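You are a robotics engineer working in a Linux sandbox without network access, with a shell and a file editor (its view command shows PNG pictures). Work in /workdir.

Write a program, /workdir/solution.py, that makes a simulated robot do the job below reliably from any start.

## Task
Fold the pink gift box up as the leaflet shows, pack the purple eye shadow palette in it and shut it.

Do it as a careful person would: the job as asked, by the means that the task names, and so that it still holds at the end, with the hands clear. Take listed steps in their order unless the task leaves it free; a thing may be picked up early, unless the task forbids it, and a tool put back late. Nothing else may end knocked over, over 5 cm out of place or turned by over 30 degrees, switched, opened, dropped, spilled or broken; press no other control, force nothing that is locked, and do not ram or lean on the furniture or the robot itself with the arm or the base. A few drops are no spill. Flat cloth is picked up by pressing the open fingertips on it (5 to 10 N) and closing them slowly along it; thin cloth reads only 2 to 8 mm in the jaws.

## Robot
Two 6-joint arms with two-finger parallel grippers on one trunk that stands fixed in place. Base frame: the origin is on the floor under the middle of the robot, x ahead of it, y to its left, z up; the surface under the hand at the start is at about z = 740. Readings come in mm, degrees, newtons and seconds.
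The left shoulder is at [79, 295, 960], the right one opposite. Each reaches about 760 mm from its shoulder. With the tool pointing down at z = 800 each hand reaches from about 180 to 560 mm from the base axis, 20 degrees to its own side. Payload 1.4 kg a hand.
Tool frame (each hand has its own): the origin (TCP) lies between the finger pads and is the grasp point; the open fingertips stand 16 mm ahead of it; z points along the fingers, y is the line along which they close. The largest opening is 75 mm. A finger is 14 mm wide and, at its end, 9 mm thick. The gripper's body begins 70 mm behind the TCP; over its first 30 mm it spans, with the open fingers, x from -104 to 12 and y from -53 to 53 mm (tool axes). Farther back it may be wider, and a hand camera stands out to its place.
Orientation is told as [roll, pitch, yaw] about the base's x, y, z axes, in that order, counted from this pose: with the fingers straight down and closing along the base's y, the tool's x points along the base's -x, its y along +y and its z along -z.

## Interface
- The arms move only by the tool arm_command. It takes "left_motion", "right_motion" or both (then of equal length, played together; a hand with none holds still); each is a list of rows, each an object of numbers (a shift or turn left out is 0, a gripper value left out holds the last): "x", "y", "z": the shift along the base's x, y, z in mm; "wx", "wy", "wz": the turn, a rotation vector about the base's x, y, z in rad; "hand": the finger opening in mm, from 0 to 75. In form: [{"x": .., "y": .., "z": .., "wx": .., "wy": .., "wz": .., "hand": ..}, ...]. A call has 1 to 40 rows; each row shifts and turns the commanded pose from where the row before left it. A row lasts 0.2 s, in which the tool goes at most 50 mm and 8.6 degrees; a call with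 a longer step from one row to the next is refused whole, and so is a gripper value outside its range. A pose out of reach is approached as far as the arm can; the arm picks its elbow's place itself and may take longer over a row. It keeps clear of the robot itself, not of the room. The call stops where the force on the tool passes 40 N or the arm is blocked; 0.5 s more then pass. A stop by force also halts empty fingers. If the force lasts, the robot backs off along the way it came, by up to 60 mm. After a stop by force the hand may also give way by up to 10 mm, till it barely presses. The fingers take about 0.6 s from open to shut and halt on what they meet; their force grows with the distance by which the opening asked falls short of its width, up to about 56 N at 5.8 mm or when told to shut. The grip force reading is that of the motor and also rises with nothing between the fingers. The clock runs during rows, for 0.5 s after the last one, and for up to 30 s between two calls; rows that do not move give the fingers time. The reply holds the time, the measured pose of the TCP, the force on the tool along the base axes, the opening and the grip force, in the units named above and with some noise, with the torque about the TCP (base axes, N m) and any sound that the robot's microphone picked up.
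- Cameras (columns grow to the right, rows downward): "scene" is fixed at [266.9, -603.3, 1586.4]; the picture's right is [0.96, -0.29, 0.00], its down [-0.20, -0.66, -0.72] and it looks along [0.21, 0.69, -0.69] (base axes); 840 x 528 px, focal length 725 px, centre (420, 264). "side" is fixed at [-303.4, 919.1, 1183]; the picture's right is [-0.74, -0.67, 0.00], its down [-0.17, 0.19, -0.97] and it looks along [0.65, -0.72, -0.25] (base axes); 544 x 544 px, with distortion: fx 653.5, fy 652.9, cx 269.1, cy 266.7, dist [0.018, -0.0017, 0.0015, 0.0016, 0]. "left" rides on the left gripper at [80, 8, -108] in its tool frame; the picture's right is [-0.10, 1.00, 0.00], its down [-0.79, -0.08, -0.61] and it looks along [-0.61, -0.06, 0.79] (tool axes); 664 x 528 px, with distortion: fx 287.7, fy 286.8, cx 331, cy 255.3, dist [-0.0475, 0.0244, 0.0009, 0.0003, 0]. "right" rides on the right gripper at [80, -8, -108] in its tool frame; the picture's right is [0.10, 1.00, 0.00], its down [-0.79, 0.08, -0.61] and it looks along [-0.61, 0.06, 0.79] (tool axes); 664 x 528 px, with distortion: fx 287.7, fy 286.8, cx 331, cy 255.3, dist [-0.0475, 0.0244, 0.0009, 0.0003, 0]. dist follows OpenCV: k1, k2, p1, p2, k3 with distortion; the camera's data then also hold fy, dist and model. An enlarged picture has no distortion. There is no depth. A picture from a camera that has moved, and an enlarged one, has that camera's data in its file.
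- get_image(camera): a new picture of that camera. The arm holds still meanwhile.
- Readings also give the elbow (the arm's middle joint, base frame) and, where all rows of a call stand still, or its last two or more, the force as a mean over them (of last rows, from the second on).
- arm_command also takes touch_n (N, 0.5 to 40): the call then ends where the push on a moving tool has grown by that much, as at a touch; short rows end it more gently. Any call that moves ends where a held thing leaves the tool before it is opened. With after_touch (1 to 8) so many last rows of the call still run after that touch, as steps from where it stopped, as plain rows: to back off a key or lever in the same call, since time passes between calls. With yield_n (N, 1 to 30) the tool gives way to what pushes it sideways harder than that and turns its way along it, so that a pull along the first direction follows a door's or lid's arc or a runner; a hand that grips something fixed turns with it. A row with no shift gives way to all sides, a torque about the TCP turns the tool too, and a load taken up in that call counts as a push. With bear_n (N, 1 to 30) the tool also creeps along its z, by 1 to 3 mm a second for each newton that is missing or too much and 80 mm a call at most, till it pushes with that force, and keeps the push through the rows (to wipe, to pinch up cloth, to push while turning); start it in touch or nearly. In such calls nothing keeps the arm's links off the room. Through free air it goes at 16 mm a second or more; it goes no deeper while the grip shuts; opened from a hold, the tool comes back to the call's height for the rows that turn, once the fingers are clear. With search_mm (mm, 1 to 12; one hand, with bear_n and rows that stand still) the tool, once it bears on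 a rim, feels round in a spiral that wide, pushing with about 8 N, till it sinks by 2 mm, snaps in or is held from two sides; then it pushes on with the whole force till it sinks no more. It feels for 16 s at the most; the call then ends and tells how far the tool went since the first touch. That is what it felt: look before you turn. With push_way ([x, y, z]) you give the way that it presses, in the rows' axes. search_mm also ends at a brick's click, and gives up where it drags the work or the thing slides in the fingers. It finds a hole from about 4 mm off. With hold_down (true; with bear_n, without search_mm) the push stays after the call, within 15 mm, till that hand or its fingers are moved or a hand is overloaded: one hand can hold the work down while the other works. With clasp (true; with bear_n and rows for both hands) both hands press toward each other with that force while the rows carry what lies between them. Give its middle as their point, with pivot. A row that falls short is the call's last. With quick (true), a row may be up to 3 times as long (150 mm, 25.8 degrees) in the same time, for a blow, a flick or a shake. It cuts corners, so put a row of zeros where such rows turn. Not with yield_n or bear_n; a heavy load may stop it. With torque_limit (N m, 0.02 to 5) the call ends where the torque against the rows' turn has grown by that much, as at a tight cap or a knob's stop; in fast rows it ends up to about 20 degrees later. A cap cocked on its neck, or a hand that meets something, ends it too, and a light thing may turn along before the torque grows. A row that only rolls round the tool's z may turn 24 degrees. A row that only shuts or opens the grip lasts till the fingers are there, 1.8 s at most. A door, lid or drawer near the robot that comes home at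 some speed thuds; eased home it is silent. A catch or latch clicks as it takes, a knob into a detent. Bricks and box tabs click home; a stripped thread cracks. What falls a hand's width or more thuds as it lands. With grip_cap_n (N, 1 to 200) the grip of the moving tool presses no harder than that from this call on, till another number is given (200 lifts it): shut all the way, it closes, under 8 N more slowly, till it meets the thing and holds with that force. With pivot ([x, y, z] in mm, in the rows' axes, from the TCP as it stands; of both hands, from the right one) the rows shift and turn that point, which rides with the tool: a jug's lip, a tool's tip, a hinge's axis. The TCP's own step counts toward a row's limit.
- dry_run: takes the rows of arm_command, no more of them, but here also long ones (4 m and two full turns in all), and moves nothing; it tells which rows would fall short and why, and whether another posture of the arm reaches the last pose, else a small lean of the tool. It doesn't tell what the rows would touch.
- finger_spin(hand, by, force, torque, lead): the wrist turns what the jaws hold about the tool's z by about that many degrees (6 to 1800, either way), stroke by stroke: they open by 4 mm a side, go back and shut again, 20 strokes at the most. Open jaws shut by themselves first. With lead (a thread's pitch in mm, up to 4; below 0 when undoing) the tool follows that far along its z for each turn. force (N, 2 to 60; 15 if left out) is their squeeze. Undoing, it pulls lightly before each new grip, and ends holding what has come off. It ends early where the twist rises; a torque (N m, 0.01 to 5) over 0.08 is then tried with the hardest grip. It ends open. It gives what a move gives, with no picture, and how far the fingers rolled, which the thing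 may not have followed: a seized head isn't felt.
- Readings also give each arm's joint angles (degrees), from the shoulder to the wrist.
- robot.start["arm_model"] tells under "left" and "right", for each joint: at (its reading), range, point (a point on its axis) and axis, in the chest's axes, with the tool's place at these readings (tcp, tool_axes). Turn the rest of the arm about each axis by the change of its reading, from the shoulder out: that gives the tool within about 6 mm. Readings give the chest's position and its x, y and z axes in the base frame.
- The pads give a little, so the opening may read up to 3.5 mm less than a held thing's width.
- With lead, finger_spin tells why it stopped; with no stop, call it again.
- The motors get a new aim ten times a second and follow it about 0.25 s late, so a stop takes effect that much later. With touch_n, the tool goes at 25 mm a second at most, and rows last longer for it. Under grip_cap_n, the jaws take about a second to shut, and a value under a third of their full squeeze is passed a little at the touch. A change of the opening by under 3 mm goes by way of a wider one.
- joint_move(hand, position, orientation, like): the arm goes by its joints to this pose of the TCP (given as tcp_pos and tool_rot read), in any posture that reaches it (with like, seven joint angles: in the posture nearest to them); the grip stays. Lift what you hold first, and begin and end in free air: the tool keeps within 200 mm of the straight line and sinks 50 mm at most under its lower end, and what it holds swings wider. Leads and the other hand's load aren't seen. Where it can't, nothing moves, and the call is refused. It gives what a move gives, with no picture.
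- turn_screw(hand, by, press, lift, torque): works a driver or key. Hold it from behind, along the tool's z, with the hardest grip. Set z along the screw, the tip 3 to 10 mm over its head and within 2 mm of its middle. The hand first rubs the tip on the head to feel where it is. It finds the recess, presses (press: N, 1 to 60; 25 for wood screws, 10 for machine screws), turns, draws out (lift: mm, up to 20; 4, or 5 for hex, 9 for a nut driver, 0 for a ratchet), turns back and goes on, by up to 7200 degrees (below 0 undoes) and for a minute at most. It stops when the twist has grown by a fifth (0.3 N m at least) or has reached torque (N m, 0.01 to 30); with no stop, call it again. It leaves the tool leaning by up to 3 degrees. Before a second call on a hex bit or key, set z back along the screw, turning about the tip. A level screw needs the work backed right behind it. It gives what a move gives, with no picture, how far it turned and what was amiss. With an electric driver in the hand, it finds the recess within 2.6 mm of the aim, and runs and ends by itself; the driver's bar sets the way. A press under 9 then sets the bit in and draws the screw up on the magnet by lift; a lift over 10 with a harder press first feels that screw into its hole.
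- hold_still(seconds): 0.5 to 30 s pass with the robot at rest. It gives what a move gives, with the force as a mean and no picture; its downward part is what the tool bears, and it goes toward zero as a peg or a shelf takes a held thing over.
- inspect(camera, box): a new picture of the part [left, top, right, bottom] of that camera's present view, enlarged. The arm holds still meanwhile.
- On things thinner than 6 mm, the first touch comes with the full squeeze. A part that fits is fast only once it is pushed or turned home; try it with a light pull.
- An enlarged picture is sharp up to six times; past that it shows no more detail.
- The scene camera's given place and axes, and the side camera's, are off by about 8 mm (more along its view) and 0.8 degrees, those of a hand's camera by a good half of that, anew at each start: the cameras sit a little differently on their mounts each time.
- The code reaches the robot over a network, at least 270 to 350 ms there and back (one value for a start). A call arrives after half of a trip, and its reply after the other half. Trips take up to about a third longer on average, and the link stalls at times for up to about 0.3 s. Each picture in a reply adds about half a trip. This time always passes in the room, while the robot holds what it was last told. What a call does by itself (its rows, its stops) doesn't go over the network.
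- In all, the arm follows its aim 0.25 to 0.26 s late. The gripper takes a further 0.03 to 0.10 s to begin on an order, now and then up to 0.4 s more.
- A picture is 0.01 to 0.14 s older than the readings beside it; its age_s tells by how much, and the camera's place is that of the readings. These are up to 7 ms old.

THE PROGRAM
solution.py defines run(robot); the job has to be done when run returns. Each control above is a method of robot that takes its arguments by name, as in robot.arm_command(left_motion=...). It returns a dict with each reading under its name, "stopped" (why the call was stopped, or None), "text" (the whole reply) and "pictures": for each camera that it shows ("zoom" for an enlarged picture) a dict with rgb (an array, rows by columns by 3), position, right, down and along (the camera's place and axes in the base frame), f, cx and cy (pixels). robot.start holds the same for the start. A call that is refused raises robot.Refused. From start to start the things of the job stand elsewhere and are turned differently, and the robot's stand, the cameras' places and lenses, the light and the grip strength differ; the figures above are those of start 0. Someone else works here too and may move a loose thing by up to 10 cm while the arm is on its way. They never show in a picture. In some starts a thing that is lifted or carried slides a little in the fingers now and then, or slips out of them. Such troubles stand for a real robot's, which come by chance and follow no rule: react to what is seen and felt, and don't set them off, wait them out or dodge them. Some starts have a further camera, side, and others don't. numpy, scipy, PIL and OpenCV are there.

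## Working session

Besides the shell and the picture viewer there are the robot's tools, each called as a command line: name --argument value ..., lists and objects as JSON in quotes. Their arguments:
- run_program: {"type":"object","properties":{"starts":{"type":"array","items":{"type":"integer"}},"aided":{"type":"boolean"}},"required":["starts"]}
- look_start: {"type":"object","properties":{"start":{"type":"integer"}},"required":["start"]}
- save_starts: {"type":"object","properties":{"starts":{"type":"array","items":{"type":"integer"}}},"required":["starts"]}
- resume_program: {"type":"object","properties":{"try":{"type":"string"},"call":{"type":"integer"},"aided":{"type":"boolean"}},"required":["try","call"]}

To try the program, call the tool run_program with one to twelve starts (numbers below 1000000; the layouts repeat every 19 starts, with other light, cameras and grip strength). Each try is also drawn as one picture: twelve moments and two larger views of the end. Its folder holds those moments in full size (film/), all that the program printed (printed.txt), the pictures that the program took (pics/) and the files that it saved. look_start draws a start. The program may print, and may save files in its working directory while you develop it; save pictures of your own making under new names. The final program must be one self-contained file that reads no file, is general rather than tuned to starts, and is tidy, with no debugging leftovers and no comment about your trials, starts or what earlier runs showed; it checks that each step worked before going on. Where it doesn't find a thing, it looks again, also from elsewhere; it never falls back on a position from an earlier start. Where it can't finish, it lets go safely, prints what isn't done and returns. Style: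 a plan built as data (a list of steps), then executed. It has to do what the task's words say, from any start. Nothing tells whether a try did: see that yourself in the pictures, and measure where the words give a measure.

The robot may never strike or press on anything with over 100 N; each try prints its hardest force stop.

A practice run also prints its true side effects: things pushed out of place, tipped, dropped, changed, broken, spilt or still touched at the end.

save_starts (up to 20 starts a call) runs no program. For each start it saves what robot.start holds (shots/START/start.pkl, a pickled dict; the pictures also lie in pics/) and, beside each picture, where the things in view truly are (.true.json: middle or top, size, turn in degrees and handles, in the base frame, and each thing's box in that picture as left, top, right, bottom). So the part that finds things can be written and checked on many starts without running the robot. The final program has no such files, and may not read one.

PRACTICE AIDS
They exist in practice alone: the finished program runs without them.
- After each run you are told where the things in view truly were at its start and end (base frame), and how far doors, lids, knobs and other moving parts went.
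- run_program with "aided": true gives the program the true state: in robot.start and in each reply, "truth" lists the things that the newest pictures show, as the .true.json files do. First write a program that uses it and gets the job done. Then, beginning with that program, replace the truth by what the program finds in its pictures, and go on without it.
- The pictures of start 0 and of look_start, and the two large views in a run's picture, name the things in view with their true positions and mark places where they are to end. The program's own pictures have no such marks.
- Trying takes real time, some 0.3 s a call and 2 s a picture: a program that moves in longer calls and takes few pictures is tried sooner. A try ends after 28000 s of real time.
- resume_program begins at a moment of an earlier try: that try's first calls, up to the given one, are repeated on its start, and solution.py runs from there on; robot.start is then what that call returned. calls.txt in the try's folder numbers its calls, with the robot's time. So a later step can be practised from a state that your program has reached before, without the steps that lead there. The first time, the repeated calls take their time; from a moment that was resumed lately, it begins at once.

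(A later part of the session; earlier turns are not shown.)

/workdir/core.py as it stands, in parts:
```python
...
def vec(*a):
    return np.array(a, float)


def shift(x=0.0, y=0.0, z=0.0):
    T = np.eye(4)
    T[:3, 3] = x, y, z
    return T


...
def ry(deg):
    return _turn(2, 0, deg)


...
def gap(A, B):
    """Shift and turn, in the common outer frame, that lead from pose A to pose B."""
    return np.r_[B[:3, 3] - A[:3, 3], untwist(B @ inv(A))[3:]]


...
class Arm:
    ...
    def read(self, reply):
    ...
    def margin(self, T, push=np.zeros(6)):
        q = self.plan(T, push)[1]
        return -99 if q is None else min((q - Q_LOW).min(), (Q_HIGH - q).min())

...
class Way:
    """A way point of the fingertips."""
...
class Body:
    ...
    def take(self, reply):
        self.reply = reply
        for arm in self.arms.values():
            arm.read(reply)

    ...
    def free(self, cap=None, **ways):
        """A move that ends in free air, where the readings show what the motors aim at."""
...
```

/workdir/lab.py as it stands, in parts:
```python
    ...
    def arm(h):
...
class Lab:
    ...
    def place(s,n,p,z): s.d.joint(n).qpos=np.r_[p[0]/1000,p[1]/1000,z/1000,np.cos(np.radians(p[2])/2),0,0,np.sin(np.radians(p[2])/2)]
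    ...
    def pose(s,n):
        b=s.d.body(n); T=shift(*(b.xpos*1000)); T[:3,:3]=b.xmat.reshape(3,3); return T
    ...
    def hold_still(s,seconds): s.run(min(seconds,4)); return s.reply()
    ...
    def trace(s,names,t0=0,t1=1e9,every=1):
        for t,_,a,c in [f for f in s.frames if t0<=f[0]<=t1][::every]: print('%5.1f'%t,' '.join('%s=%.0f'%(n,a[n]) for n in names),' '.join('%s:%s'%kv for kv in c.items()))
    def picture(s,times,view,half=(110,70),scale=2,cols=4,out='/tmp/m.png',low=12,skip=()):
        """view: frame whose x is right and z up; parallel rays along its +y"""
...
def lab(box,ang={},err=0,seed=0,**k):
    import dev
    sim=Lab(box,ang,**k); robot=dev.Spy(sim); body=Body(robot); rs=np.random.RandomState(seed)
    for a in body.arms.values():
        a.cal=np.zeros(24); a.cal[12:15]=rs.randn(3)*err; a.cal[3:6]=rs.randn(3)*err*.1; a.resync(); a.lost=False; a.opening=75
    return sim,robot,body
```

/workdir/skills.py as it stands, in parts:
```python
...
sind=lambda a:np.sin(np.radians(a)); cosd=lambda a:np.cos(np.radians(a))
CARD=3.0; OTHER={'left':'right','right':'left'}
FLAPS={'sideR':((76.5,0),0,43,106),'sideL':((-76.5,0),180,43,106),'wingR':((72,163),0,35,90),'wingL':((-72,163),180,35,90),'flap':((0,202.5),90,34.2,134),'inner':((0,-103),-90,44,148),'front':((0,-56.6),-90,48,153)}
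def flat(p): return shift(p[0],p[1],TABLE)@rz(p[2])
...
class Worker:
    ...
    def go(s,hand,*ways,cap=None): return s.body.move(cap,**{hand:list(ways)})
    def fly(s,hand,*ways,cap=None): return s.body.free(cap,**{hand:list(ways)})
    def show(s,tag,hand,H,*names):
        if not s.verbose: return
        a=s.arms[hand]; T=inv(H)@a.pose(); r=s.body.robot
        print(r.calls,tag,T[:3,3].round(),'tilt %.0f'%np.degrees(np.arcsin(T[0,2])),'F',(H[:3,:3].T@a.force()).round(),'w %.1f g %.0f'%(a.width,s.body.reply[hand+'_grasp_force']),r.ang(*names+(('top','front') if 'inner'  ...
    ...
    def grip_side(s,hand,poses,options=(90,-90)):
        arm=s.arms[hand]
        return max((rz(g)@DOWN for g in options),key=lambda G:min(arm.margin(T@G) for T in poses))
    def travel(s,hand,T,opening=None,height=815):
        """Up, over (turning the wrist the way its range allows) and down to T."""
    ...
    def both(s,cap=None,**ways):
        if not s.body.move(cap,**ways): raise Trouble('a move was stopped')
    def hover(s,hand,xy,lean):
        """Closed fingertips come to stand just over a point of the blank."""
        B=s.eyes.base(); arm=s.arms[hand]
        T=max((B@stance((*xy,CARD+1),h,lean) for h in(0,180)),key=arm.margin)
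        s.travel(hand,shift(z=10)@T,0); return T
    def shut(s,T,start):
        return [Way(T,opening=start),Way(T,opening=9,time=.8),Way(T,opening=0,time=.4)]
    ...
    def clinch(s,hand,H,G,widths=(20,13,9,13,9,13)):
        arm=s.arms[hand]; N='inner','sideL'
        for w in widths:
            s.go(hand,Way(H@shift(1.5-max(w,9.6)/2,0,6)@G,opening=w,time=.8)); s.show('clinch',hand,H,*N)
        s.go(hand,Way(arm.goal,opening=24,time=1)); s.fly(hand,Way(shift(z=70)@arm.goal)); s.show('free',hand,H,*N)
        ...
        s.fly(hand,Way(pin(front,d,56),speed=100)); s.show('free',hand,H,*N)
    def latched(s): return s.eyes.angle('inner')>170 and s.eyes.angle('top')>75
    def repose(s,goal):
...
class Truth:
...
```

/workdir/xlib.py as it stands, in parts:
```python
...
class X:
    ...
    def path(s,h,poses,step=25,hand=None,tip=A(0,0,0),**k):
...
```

```bash
cd /workdir
python3 - <<'E'
s=open('skills.py').read()
s=s.replace("'front':((0,-56.6),-90,48,153)}","'front':((0,-56.6),-90,48,153),'back':((0,56.6),90,146,153)}")
a=s.index("    def latched(s)")
new='''    def raise_lid(s,hand,flap,to=84,hold=6,flex=10):
        """Pinch the standing flap and swing the lid with the back wall up by it."""
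        H=s.hinge('back'); R=H[:3,:3]; arm=s.arms[hand]; other=OTHER[hand]; way=lambda a:vec(cosd(a),0,sind(a)); N='back','lid','flap'
        at=lambda b,f,r=14:H@ry(-b)@shift(145.9)@ry(90-f)@shift(z=r)
        G=s.grip_side(hand,[at(0,flap),at(60,flap-flex)])
        swing=lambda b,M,**k:Way(at(b,flap-flex*min(1,b/60))@G,R@way(b+90)*M/146,**k)
        to=next(b for b in range(to,30,-3) if arm.margin(swing(b,200).T,swing(b,200).push)>3)
        s.travel(hand,at(0,flap,55)@G,40); s.go(hand,*s.shut(at(0,flap)@G,40),cap=200); s.show('pinch',hand,H,*N)
        K=s.hover(other,(0,5),(0,-26)); s.both(**{other:[Way(K,speed=40),Way(K,(0,0,-14))]})
        s.both(**{hand:[swing(b,200,speed=80) for b in np.linspace(8,to,9)]}); s.show('up %d'%to,hand,H,*N)
        if hold: s.body.take(s.body.robot.hold_still(seconds=hold))
        rest=.56*to
        s.both(**{hand:[Way(at(b,flap)@G if b==rest else swing(b,0).T,speed=80) for b in np.linspace(to,rest,4)[1:]]+[Way(at(rest,flap)@G,opening=40,time=.6)]})
        s.body.free(**{hand:[Way(at(rest,flap,50)@G,speed=100)],other:[Way(K,speed=100),Way(K@shift(z=-50),speed=100)]}); s.show('free',hand,H,*N)
    def close(s,hand,back,lid,flap,r=55,gain=1.0,tuck=106,step=False,spot=22,low=16.5):
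        """One hand lowers the lid and then holds the box, the other tucks the flap in and presses the lid home."""
        H=s.hinge('back'); R=H[:3,:3]; other=OTHER[hand]; way=lambda a:vec(cosd(a),0,sind(a)); N='back','lid','flap','wingL','wingR'
        pusher,tucker=s.arms[hand],s.arms[other]
        G=s.grip_side(hand,[H@shift(60,0,80)@ry(50),H@shift(-40,0,80)@ry(35)]); J=s.grip_side(other,[H@shift(-110,0,50)@ry(-40),H@shift(-90,0,90)])
        on_lid=lambda b,d,r:42.8*way(b)+r*way(d)-1.5*way(d+90)
        def push(b,d,f,t=50,back=0,**k): return Way(H@shift(*on_lid(b,d,r)-back*way(d+90))@ry(t)@shift(8*np.clip((140-d+t-50)/10,-1,1))@G,R@f,**k)
        crest=H@shift(-114.7,0,44.6)@ry(-35)@J
        s.travel(other,crest@shift(z=-15),0); s.travel(hand,push(back,back+lid,vec(0,0,0),back=22).T,0,height=880)
        s.both(**{other:[Way(crest,speed=40),Way(crest,R@vec(2,0,-14))]})
        W=[push(b,b+lid,way(b+lid+90)*gain*min(200,5*(b-back))/(43+r),time=.8) for b in np.linspace(back,90,4)]
        W+=[push(90,d,(way(d+90)*1-way(d)*.3)*gain*min(220,60+12*(d-90-lid))/r,t=np.interp(d,(110,140),(50,40)),time=.8) for d in np.linspace(98+lid,140,5)]
        for part in([[w] for w in W] if step else [W]):
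            s.both(**{hand:part,other:[Way(crest,R@vec(2,0,-14)-w.push[:3]*vec(.7,.7,0),time=w.time) for w in part]}); s.show('lower',hand,H,*N)
        s.both(**{hand:[push(90,140,vec(-1,0,-4)*gain,t=40)],other:[Way(crest,speed=100),Way(crest@shift(z=-35),speed=100)]}); s.show('alone',hand,H,*N)
        def pair(e,f,fA,fB,wide=0,**k):
            d=180-e; A=on_lid(90,d,82); B=42.8*way(90)+103.1*way(d)+spot*way(d+f)-1.5*way(d+f+90); v=A-B; w=np.linalg.norm(v)
            fA,fB=fA*way(d+90),fB*way(d+f+90)
            return Way(H@shift(*A)@ry(-np.degrees(np.arctan2(v[2],v[0])))@shift(-(w+wide)/2)@J,np.r_[R@(fA+fB),R@np.cross(v/2,fA-fB)],opening=round(w+wide),**k)
        first=pair(30,flap,2*gain,0,12)
        s.travel(other,shift(z=35)@first.T,first.opening,height=860); s.go(other,first); s.show('taken',other,H,*N)
        hinge=H@shift(1,0,44)@ry(40)@G
        s.go(hand,Way(pusher.pose()@shift(z=-12),speed=100)); s.fly(hand,Way(hinge@shift(z=-14),speed=80)); s.show('left',other,H,*N)
        P=R@vec(-3,0,-16); s.both(**{hand:[Way(hinge,speed=40),Way(hinge,P)]}); s.show('held',other,H,*N)
        need=lambda f:gain*min(185,3.8*(f-flap))/spot
        W=[pair(e,f,1,need(f),time=.7) for e,f in zip((29,28,27,26),np.linspace(flap,tuck,4))]
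        def play(W):
            for part in([[w] for w in W] if step else [W]):
                s.both(cap=200,**{other:part,hand:[Way(hinge,P-w.push[:3]*vec(.5,.5,0),time=w.time) for w in part]}); s.show('tuck',other,H,*N)
                if s.verbose: print('      miss',(R.T@gap(tucker.goal,tucker.pose())[:3]).round(1),(R.T@tucker.push[:3]).round(1))
        play(W); extra=0
        for _ in range(3):
            miss=-(R.T@gap(tucker.goal,tucker.pose())[:3])[0]
            if abs(miss)<1.5: break
            extra+=.5*miss; play([pair(26,tuck,1,need(tuck)+extra,time=.4)])
        play([pair(e,tuck,1.5,need(tuck)+extra,time=.6) for e in(21,low)])
        play([pair(low,tuck,4,0,14,time=.8)])
        home=H@shift(-88,0,44.3)@ry(-10)@J
        s.go(other,Way(tucker.pose(),speed=100)); s.fly(other,Way(shift(z=25)@tucker.goal),Way(shift(z=50)@home,opening=0,time=1)); s.show('in',other,H,*N)
        s.go(other,Way(shift(z=25)@home),Way(home,(0,0,-8),speed=40),Way(home,(0,0,-14),time=1)); s.show('home',other,H,*N)
        s.body.take(s.body.robot.hold_still(seconds=8))
        s.body.free(**{other:[Way(home,speed=100),Way(shift(z=40)@home)],hand:[Way(hinge,speed=100),Way(hinge@shift(z=-40))]}); s.show('free',other,H,*N)
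'''
open('skills.py','w').write(s[:a]+new+s[a:])
E
cat > /tmp/t8.py <<'E'
import sys; sys.path.insert(0,'/workdir')
from lab import *; from dev import *; from skills import *
ST={'sideR':90,'sideL':90,'fearL':90,'fearR':90,'bearL':76,'bearR':76,'top':90,'inner':90,'front':90,'wingL':95,'wingR':95,'flap':66}
k=eval(sys.argv[1]); ST.update(k.pop('st',{}))
sim,robot,body=lab(k.pop('box',(340,90,15)),ST,err=0); w=Worker(body,Truth(robot)); H=w.hinge('back'); A=lambda:[max(0,robot.T[n]['now']) for n in('back','lid','flap')]
t0=0
try:
  if not ST.get('back'): w.raise_lid('left',A()[2]); w.travel('left',PARK['left'],height=930); t0=sim.d.time
  sim.place('pal',robot.box(),752); w.close('left',*A(),step=True,**k)
except Trouble as e: print('TROUBLE',e)
t=[f[0] for f in sim.frames if f[0]>t0 and any('lid' in k and('A' in k or 'B' in k) for k in f[3])]
sim.picture(t[::len(t)//15+1]+[sim.d.time],H@shift(-40),half=(130,85),scale=1,low=8,skip=('motor','cam','wrist','fore'))
E
time python3 /tmp/t8.py "dict()"
```

```text
2 pinch [152.   0.  13.] tilt -24 F [-1.  0. -2.] w 2.8 g 56 back=0.0 lid=0.0 flap=66.0 [340.  90.  15.]
5 up 66 [ 50.  -1. 135.] tilt 32 F [-3. -0.  5.] w 2.8 g 56 back=17.4 lid=59.8 flap=41.4 [341.  90.  15.]
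8 free [105.  -0. 137.] tilt 13 F [-0. -0.  1.] w 40.0 g 0 back=12.6 lid=33.5 flap=66.0 [341.  90.  15.]
13 lower [90. -1. 44.] tilt -49 F [-7. -0. -5.] w 0.0 g 0 back=0.3 lid=13.9 flap=136.4 wingL=95.0 wingR=95.0 [345.  65.  13.]
14 lower [53. -2. 80.] tilt -52 F [-2.  0. -3.] w 0.0 g 0 back=6.3 lid=30.8 flap=97.1 wingL=95.0 wingR=95.0 [345.  67.  12.]
15 lower [13. -0. 95.] tilt -52 F [-2. -0. -3.] w 0.0 g 0 back=11.7 lid=47.7 flap=109.9 wingL=95.0 wingR=95.0 [345.  67.  12.]
   NOTE 16 ['HIT flap-lbody 1.4']
16 lower [-25.  -1.  84.] tilt -50 F [-2. -0. -1.] w 0.0 g 0 back=9.4 lid=34.1 flap=95.5 wingL=95.0 wingR=95.0 [342.  72.  10.]
17 lower [-33.   1.  79.] tilt -42 F [0. 0. 0.] w 0.0 g 0 back=11.9 lid=34.1 flap=80.9 wingL=95.0 wingR=95.0 [342.  73.  10.]
18 lower [-36.   1.  79.] tilt -41 F [-0.  0. -0.] w 0.0 g 0 back=11.9 lid=34.1 flap=80.9 wingL=95.0 wingR=95.0 [342.  73.  10.]
19 lower [-38.   1.  79.] tilt -40 F [-0.  0. -0.] w 0.0 g 0 back=12.0 lid=34.1 flap=80.9 wingL=95.0 wingR=95.0 [342.  74.  10.]
20 lower [-41.   2.  78.] tilt -39 F [-0.  0. -1.] w 0.0 g 0 back=12.0 lid=34.1 flap=80.9 wingL=95.0 wingR=95.0 [342.  74.  10.]
21 lower [-43.   2.  76.] tilt -38 F [-0.  0. -1.] w 0.0 g 0 back=12.1 lid=34.1 flap=80.9 wingL=95.0 wingR=95.0 [342.  74.  10.]
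22 alone [-41.   3.  75.] tilt -38 F [ 0.  0. -0.] w 0.0 g 0 back=12.2 lid=34.1 flap=80.9 wingL=95.0 wingR=95.0 [341.  92.  13.]
24 taken [-103.    4.   76.] tilt 2 F [-0. -0. -1.] w 50.0 g 0 back=12.2 lid=34.1 flap=80.9 wingL=95.0 wingR=95.0 [341.  92.  13.]
26 left [-103.    3.   76.] tilt 2 F [-0. -0. -1.] w 50.0 g 0 back=9.0 lid=28.1 flap=80.3 wingL=95.0 wingR=95.0 [342.  92.  13.]
   NOTE 27 ['HIT lbody-wingR 0.5']
27 held [-103.    3.   76.] tilt 2 F [-0. -0. -1.] w 50.0 g 0 back=9.2 lid=26.5 flap=80.9 wingL=95.0 wingR=101.4 [341.  94.  14.]
28 tuck [-95.   3.  76.] tilt 3 F [ 0. -0. -0.] w 38.0 g 0 back=9.2 lid=26.6 flap=80.7 wingL=95.0 wingR=100.8 [341.  94.  14.]
      miss [-5.7  2.9 -6.3] [-0.5 -0.  -0.9]
29 tuck [-85.   1.  73.] tilt 13 F [ 0. -0.  0.] w 35.0 g 0 back=9.2 lid=26.7 flap=80.5 wingL=95.0 wingR=100.7 [341.  94.  14.]
      miss [ 4.2  0.5 -5.6] [ 1.3 -0.  -2.3]
30 tuck [-72.   1.  73.] tilt 23 F [ 0. -0.  0.] w 32.0 g 0 back=9.2 lid=26.8 flap=80.3 wingL=95.0 wingR=100.4 [341.  93.  14.]
      miss [15.3  0.8 -2.3] [ 3.7 -0.  -2.8]
31 tuck [-59.   1.  80.] tilt 33 F [-0. -0.  0.] w 28.0 g 0 back=9.2 lid=27.4 flap=79.6 wingL=95.0 wingR=100.1 [340.  92.  13.]
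      miss [26.4  1.4  6.9] [ 6.4 -0.  -2.1]
32 tuck [-117.    1.   61.] tilt 22 F [-0.  0.  0.] w 28.0 g 0 back=9.2 lid=24.8 flap=76.7 wingL=95.0 wingR=99.2 [341.  94.  15.]
      miss [-31.9   0.6 -12.7] [-6.6  0.   0.2]
33 tuck [-71.  18.  79.] tilt 31 F [ 6. -2. -2.] w 28.2 g 2 back=14.9 lid=31.9 flap=75.4 wingL=95.0 wingR=98.8 [325. 105.   4.]
      miss [14.  17.6  5.4] [ 9.1  0.  -2.6]
34 tuck [-79.   3.  74.] tilt 30 F [ 0. -0. -0.] w 28.0 g 0 back=9.2 lid=29.9 flap=76.7 wingL=95.0 wingR=102.5 [332. 101.   7.]
      miss [7.  3.4 0.9] [ 2.2  0.  -1.4]
35 tuck [-84.   1.  66.] tilt 34 F [ 1. -0. -0.] w 28.0 g 0 back=6.8 lid=29.8 flap=77.0 wingL=95.0 wingR=102.6 [332. 101.   7.]
      miss [4.3 1.5 0.6] [ 2.1  0.  -1.6]
36 tuck [-88.   1.  61.] tilt 38 F [ 2. -0. -1.] w 28.0 g 0 back=3.7 lid=29.1 flap=77.6 wingL=95.0 wingR=103.1 [332. 101.   7.]
      miss [1.8 1.1 2. ] [ 2.2  0.  -1.5]
37 tuck [-105.    2.   38.] tilt 35 F [-1.  0. -1.] w 42.0 g 0 back=6.1 lid=26.9 flap=79.8 wingL=95.0 wingR=102.3 [333.  99.   8.]
      miss [-10.4   1.7 -16.2] [-1.1  0.  -3.8]
39 in [-86.   1.  94.] tilt 10 F [-0. -0.  0.] w 0.0 g 0 back=9.3 lid=27.0 flap=79.3 wingL=95.0 wingR=100.4 [334.  98.   9.]
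40 home [-95.   4.  45.] tilt 8 F [  1.  -0. -16.] w 0.0 g 0 back=1.7 lid=24.0 flap=80.8 wingL=95.0 wingR=99.8 [334.  98.   9.]
42 free [-88.  -1.  85.] tilt 10 F [0. 0. 1.] w 0.0 g 0 back=11.8 lid=34.1 flap=80.8 wingL=95.0 wingR=95.0 [335. 101.  11.]
real	0m38.585s
user	0m37.303s
sys	0m0.292s
```

```bash
cd /workdir; cat > /tmp/t9.py <<'E'
import sys; sys.path.insert(0,'/workdir')
from lab import *; from dev import *; from skills import *
ST={'sideR':90,'sideL':90,'fearL':90,'fearR':90,'bearL':76,'bearR':76,'top':90,'inner':90,'front':90,'wingL':95,'wingR':95,'flap':66}
k=eval(sys.argv[1]); ST.update(k.pop('st',{}))
sim,robot,body=lab(k.pop('box',(340,90,15)),ST,err=0); w=Worker(body,Truth(robot)); H=w.hinge('back'); A=lambda:[max(0,robot.T[n]['now']) for n in('back','lid','flap')]
w.raise_lid('left',A()[2],**k)
sim.trace(['back','lid','flap'],9,22,3)
E
python3 /tmp/t9.py "dict()" | cut -c1-200
```

```text
2 pinch [152.   0.  13.] tilt -24 F [-1.  0. -2.] w 2.8 g 56 back=0.0 lid=0.0 flap=66.0 [340.  90.  15.]
5 up 66 [ 50.  -1. 135.] tilt 32 F [-3. -0.  5.] w 2.8 g 56 back=17.4 lid=59.8 flap=41.4 [341.  90.  15.]
8 free [105.  -0. 137.] tilt 13 F [-0. -0.  1.] w 40.0 g 0 back=12.6 lid=33.5 flap=66.0 [341.  90.  15.]
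  9.0 back=0 lid=-0 flap=66 back-table:1.7 lid-table:0.6 base-rB0:7.1 flap-lA0:26.7 flap-lA1:28.9 flap-lB0:26.7 flap-lB1:28.9
  9.6 back=0 lid=-0 flap=66 back-table:7.5 lid-table:1.4 base-rB0:14.8 flap-lA0:26.7 flap-lA1:28.9 flap-lB0:26.7 flap-lB1:29.0
 10.4 back=4 lid=3 flap=64 back-table:6.4 base-rB0:15.7 flap-lA0:28.4 flap-lA1:27.8 flap-lB0:25.3 flap-lB1:30.0
 11.0 back=11 lid=8 flap=61 back-table:3.8 base-rB0:15.4 flap-lA0:28.4 flap-lA1:27.6 flap-lB0:26.5 flap-lB1:28.6
 11.6 back=14 lid=19 flap=57 back-table:0.9 base-rB0:15.4 fearR-top:9.4 fearL-top:9.4 back-bearR:6.9 back-bearL:6.9 flap-lA0:29.8 flap-lA1:26.2 flap-lB0:24.7 flap-lB1:30.6
 12.2 back=14 lid=35 flap=49 base-rB0:15.7 fearR-top:8.4 fearL-top:8.4 back-bearR:6.4 back-bearL:6.4 flap-lA0:28.7 flap-lA1:26.8 flap-lB0:25.4 flap-lB1:30.4
 12.8 back=15 lid=47 flap=44 base-rB0:13.5 fearR-top:11.5 fearL-top:11.5 back-bearR:7.8 back-bearL:7.8 flap-lA0:19.3 flap-lA1:33.2 flap-lB0:26.7 flap-lB1:24.2
 13.4 back=16 lid=57 flap=41 base-rB0:17.3 fearR-top:14.0 fearL-top:14.0 back-bearR:10.1 back-bearL:10.1 flap-lA0:29.2 flap-lA1:26.7 flap-lB0:21.3 flap-lB1:35.0
 18.2 back=29 lid=46 flap=43 base-rB0:16.7 fearR-top:2.8 fearL-top:2.8 back-bearR:1.2 back-bearL:1.2 flap-lA0:29.2 flap-lA1:25.9 flap-lB0:25.6 flap-lB1:30.7
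 18.8 back=22 lid=36 flap=48 base-rB0:11.6 flap-lA0:26.7 flap-lA1:27.3 flap-lB0:27.0 flap-lB1:30.2
 19.4 back=13 lid=33 flap=65 back-table:5.3 base-rB0:11.1
 20.2 back=13 lid=34 flap=66 back-table:1.2 base-rB0:18.7
 20.8 back=13 lid=34 flap=66 base-rB0:10.8
 21.4 back=13 lid=34 flap=66 base-rB0:2.3
```

```bash
cd /workdir; sed -i "s/'bearL':76,'bearR':76/'bearL':89,'bearR':89/" /tmp/t8.py /tmp/t9.py; python3 /tmp/t8.py "dict()" | sed 's/ wingL=95.0 wingR=95.0//' | cut -c1-150
```

```text
2 pinch [152.   0.  13.] tilt -24 F [-1.  0. -2.] w 2.8 g 56 back=0.0 lid=0.0 flap=66.0 [340.  90.  15.]
5 up 66 [ 53.  -0. 144.] tilt 32 F [-2. -0.  2.] w 2.8 g 56 back=59.9 lid=7.2 flap=55.4 [340.  89.  15.]
8 free [105.  -1. 137.] tilt 13 F [-0.  0.  1.] w 40.0 g 0 back=32.5 lid=-0.3 flap=66.0 [342.  85.  15.]
13 lower [91. -0. 46.] tilt -50 F [-4. -0. -2.] w 0.0 g 0 back=12.1 lid=-3.5 flap=101.2 [347.  71.  14.]
14 lower [66. -1. 75.] tilt -51 F [-4. -0. -3.] w 0.0 g 0 back=23.5 lid=-0.6 flap=102.9 [346.  64.  13.]
15 lower [35. -0. 97.] tilt -52 F [-5. -0. -4.] w 0.0 g 0 back=35.7 lid=3.5 flap=116.4 [346.  64.  13.]
16 lower [ 2. -2. 99.] tilt -51 F [-1. -0. -1.] w 0.0 g 0 back=32.7 lid=-0.3 flap=68.1 [344.  71.  11.]
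17 lower [-5. -2. 95.] tilt -51 F [-1.  0. -1.] w 0.0 g 0 back=32.7 lid=-0.3 flap=68.0 [344.  72.  11.]
18 lower [-14.  -1.  89.] tilt -50 F [-1. -0. -1.] w 0.0 g 0 back=32.7 lid=-0.3 flap=68.0 [343.  74.  10.]
19 lower [-20.   1.  82.] tilt -46 F [-0.  0. -1.] w 0.0 g 0 back=32.7 lid=-0.3 flap=68.0 [343.  74.  10.]
20 lower [-30.   2.  78.] tilt -42 F [-0.  0. -1.] w 0.0 g 0 back=32.7 lid=-0.3 flap=68.0 [343.  74.  10.]
21 lower [-43.   3.  76.] tilt -38 F [-0.  0. -1.] w 0.0 g 0 back=32.7 lid=-0.3 flap=68.0 [343.  74.  10.]
22 alone [-41.   3.  74.] tilt -38 F [ 0.  0. -0.] w 0.0 g 0 back=32.7 lid=-0.3 flap=68.0 [345.  88.  14.]
24 taken [-103.    4.   76.] tilt 2 F [-0. -0. -1.] w 50.0 g 0 back=32.7 lid=-0.3 flap=68.0 [345.  88.  14.]
   NOTE 26 ['HIT flap-lbody 0.1']
26 left [-103.    4.   76.] tilt 2 F [-0. -0. -1.] w 50.0 g 0 back=31.1 lid=-0.7 flap=67.7 [345.  88.  14.]
   NOTE 27 ['HIT lbody-wingR 1.5']
27 held [-103.    4.   76.] tilt 2 F [-0. -0. -1.] w 50.0 g 0 back=24.9 lid=-0.4 flap=68.0 wingL=95.0 wingR=95.5 [342.  80.  11.]
28 tuck [-95.   3.  76.] tilt 3 F [ 0. -0. -0.] w 38.0 g 0 back=24.9 lid=-0.4 flap=68.0 [342.  80.  11.]
      miss [-5.6  2.9 -6.2] [-0.5  0.  -0.9]
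29 tuck [-85.   0.  73.] tilt 13 F [ 0. -0.  0.] w 35.0 g 0 back=24.9 lid=-0.4 flap=68.0 [342.  80.  11.]
      miss [ 4.2  0.5 -5.5] [ 1.3  0.  -2.3]
30 tuck [-72.   1.  74.] tilt 23 F [ 0. -0.  0.] w 32.0 g 0 back=24.9 lid=-0.4 flap=68.0 [342.  80.  11.]
      miss [15.2  0.7 -2.2] [ 3.7 -0.  -2.8]
31 tuck [-59.   1.  80.] tilt 33 F [-0. -0.  0.] w 28.0 g 0 back=24.8 lid=-1.5 flap=68.0 wingL=95.0 wingR=97.1 [342.  79.  10.]
      miss [26.3  1.3  6.9] [ 6.4 -0.  -2.1]
32 tuck [-115.    0.   62.] tilt 23 F [-1.  0. -0.] w 28.0 g 0 back=19.5 lid=-0.4 flap=67.9 [341.  84.  12.]
      miss [-29.6   0.1 -11.2] [-6.6 -0.   0.2]
33 tuck [-53.   4.  85.] tilt 35 F [ 0. -0.  0.] w 28.0 g 0 back=26.0 lid=-1.4 flap=68.0 wingL=95.0 wingR=98.2 [335. 111.   5.]
      miss [32.7  3.6 12. ] [ 8.   0.  -2.4]
34 tuck [-124.    0.   62.] tilt 21 F [-0.  0. -1.] w 28.0 g 0 back=26.3 lid=-0.9 flap=67.9 wingL=95.0 wingR=97.0 [335. 112.   6.]
      miss [-38.3   0.3 -11.1] [-8.1  0.   0.5]
35 tuck [-128.    3.   49.] tilt 25 F [ 0. -0. -1.] w 28.0 g 0 back=26.3 lid=-0.8 flap=67.9 wingL=95.0 wingR=96.8 [335. 112.   6.]
      miss [-40.5   2.7 -16.5] [-8.3 -0.  -0.7]
36 tuck [-128.    4.   36.] tilt 30 F [ 0. -0. -0.] w 28.0 g 0 back=26.3 lid=-0.8 flap=67.9 wingL=95.0 wingR=96.6 [335. 112.   6.]
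      miss [-39.    3.8 -23.1] [-8.2  0.  -1.4]
37 tuck [-110.    4.   36.] tilt 34 F [ 1.  0. -1.] w 42.0 g 0 back=26.2 lid=-1.5 flap=67.9 wingL=95.0 wingR=96.0 [335. 112.   6.]
      miss [-15.2   4.  -18.4] [-1.1 -0.  -3.8]
39 in [-86.   1.  94.] tilt 10 F [-0. -0.  0.] w 0.0 g 0 back=26.1 lid=-1.6 flap=67.9 wingL=95.0 wingR=95.6 [335. 112.   6.]
40 home [-109.   15.    1.] tilt 4 F [-0. -0. -1.] w 0.0 g 0 back=26.1 lid=-1.7 flap=67.9 wingL=95.0 wingR=95.6 [334. 112.   6.]
42 free [-88.  -1.  85.] tilt 10 F [-0.  0.  1.] w 0.0 g 0 back=32.7 lid=-0.3 flap=68.0 [336. 112.   7.]
```

View /tmp/m.png

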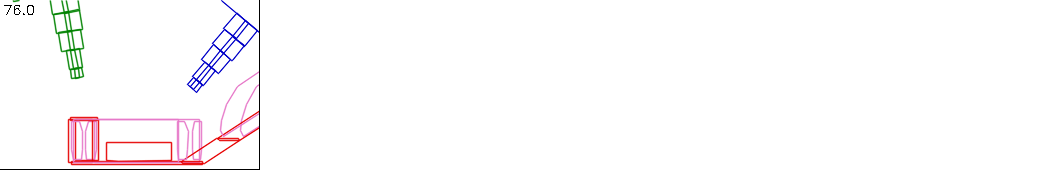

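```bash
cd /workdir; python3 - <<'E'
s=open('skills.py').read()
a=s.index("        def push(b,d,f,t=50"); b=s.index("        def pair(e,f")
s=s[:a]+'''        def push(b,d,M,t=50,back=0,drag=.25,**k):
            far=np.interp(b,(50,85),(88,r)); f=(way(d+90)-drag*way(d))*gain*M/(far+43*(d-b<5))
            return Way(H@shift(*on_lid(b,d,far)-back*way(d+90))@ry(t)@shift(8*np.clip((d+t-180)/10,-1,1)*-1)@G,R@f,**k)
        crest=H@shift(-114.7,0,44.6)@ry(-30)@J; P=R@vec(4.5,0,-18); start=push(back,back+lid,0,back=18).T
        s.travel(other,crest@shift(z=-15),0); s.travel(hand,start@shift(z=-45),0,height=900)
        s.both(**{other:[Way(crest,speed=40),Way(crest,P)],hand:[Way(start)]})
        W=[push(b,b+lid,min(200,5*(b-back)),time=.8) for b in np.linspace(back,90,6)]
        W+=[push(90,d,min(220,100+12*(d-90-lid)),t=np.interp(d,(110,140),(50,35)),drag=.4,time=.8) for d in np.linspace(98+lid,140,5)]
        for part in([[w] for w in W] if step else [W]):
            s.both(**{hand:part,other:[Way(crest,P-w.push[:3]*vec(.6,.6,0),time=w.time) for w in part]}); s.show('lower',hand,H,*N)
        s.both(**{hand:[push(90,140,200,t=35,drag=.5)],other:[Way(crest,speed=100),Way(crest@shift(z=-35),speed=100)]}); s.show('alone',hand,H,*N)
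'''+s[b:]
open('skills.py','w').write(s)
E
python3 /tmp/t8.py "dict(st=dict(back=32))" | sed 's/ wingL=95.0 wingR=95.0//' | cut -c1-150
```

```text
4 lower [120.  -2.  59.] tilt -50 F [-2.  0. -1.] w 0.0 g 0 back=35.5 lid=1.1 flap=66.1 [343. 105.  18.]
5 lower [103.  -3.  81.] tilt -50 F [-1.  1.  0.] w 0.0 g 0 back=44.1 lid=3.3 flap=66.3 [344. 107.  18.]
6 lower [78. -0. 98.] tilt -51 F [-1. -0. -0.] w 0.0 g 0 back=36.1 lid=1.1 flap=66.0 [346.  97.  16.]
7 lower [ 51.   1. 101.] tilt -51 F [-2. -0. -1.] w 0.0 g 0 back=40.6 lid=1.7 flap=66.1 [348.  88.  16.]
8 lower [28.  0. 98.] tilt -50 F [-3. -0. -2.] w 0.0 g 0 back=50.2 lid=3.0 flap=66.1 [349.  88.  16.]
9 lower [ 7. -0. 95.] tilt -50 F [-4. -0. -3.] w 0.0 g 0 back=66.1 lid=4.0 flap=66.1 [349.  88.  16.]
10 lower [-1. -1. 92.] tilt -50 F [-4.  0. -3.] w 0.0 g 0 back=73.9 lid=4.2 flap=66.1 [349.  88.  16.]
11 lower [-10.  -1.  89.] tilt -50 F [-4.  0. -3.] w 0.0 g 0 back=83.6 lid=4.2 flap=66.1 [349.  88.  15.]
12 lower [-15.  -1.  82.] tilt -44 F [-5.  0. -4.] w 0.0 g 0 back=90.6 lid=7.5 flap=66.1 [349.  88.  16.]
13 lower [-13.   1.  73.] tilt -37 F [-8.  1. -6.] w 0.0 g 0 back=90.7 lid=11.0 flap=66.1 [349.  84.  16.]
14 lower [-13.   3.  64.] tilt -29 F [-9.  1. -7.] w 0.0 g 0 back=90.7 lid=11.8 flap=66.1 [349.  78.  16.]
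15 alone [-18.   4.  60.] tilt -29 F [-4.  1. -1.] w 0.0 g 0 back=90.6 lid=4.4 flap=66.1 [358.  52.  18.]
17 taken [-103.    4.   76.] tilt 2 F [-0. -0. -1.] w 50.0 g 0 back=60.9 lid=1.4 flap=66.1 [362.  21.  16.]
19 left [-103.    4.   76.] tilt 2 F [-0. -0. -1.] w 50.0 g 0 back=50.5 lid=-0.2 flap=66.0 [363.  20.  16.]
20 held [-103.    4.   76.] tilt 2 F [-0. -0. -1.] w 50.0 g 0 back=50.5 lid=-0.2 flap=66.0 [363.  20.  16.]
21 tuck [-95.   3.  76.] tilt 3 F [ 0. -0. -0.] w 38.0 g 0 back=50.5 lid=-0.2 flap=66.0 [363.  20.  16.]
      miss [-5.7  2.9 -6.3] [-0.5 -0.  -0.9]
22 tuck [-85.   1.  73.] tilt 13 F [ 0. -0.  0.] w 35.0 g 0 back=50.5 lid=-0.2 flap=66.0 [363.  20.  16.]
      miss [ 4.2  0.5 -5.6] [ 1.3 -0.  -2.3]
23 tuck [-72.   1.  74.] tilt 23 F [ 0. -0.  0.] w 32.0 g 0 back=50.5 lid=-0.2 flap=66.0 [363.  20.  16.]
      miss [15.3  0.7 -2.3] [ 3.7 -0.  -2.8]
24 tuck [-59.   1.  80.] tilt 33 F [-0. -0.  0.] w 28.0 g 0 back=50.5 lid=-0.2 flap=66.0 [363.  20.  16.]
      miss [26.4  1.3  6.9] [ 6.4 -0.  -2.1]
25 tuck [-117.    1.   61.] tilt 22 F [-0.  0.  0.] w 28.0 g 0 back=50.5 lid=-0.2 flap=66.0 [363.  19.  16.]
      miss [-31.8   0.7 -12.7] [-6.6 -0.   0.2]
26 tuck [-49.   5.  83.] tilt 35 F [ 0. -0.  1.] w 28.0 g 0 back=50.5 lid=-0.2 flap=66.0 [363.  19.  16.]
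      miss [36.   4.5 10.1] [ 9.  -0.  -2.6]
27 tuck [-127.    2.   58.] tilt 21 F [-0.  0.  0.] w 28.0 g 0 back=50.5 lid=-0.2 flap=66.0 [363.  19.  16.]
      miss [-41.6   1.8 -15.2] [-8.7  0.   0.6]
28 tuck [-131.    4.   46.] tilt 25 F [ 0. -0. -0.] w 28.0 g 0 back=50.5 lid=-0.2 flap=66.0 [363.  19.  16.]
      miss [-43.5   3.8 -19.4] [-8.9 -0.  -0.7]
29 tuck [-131.    4.   35.] tilt 29 F [ 0. -0. -0.] w 28.0 g 0 back=50.5 lid=-0.2 flap=66.0 [363.  19.  16.]
      miss [-41.6   4.1 -24.1] [-8.8 -0.  -1.4]
30 tuck [-110.    4.   36.] tilt 34 F [ 1.  0. -1.] w 42.0 g 0 back=50.5 lid=-0.2 flap=66.0 [363.  19.  16.]
      miss [-15.3   4.  -18.5] [-1.1 -0.  -3.8]
32 in [-86.   1.  94.] tilt 10 F [-0. -0.  0.] w 0.0 g 0 back=50.5 lid=-0.2 flap=66.0 [363.  19.  16.]
33 home [-100.    9.   20.] tilt 6 F [-0.  0. -8.] w 0.0 g 0 back=50.8 lid=-0.2 flap=66.0 [363.  19.  16.]
35 free [-88.  -1.  85.] tilt 10 F [-0.  0.  1.] w 0.0 g 0 back=50.5 lid=-0.2 flap=66.0 [363.  18.  16.]
```

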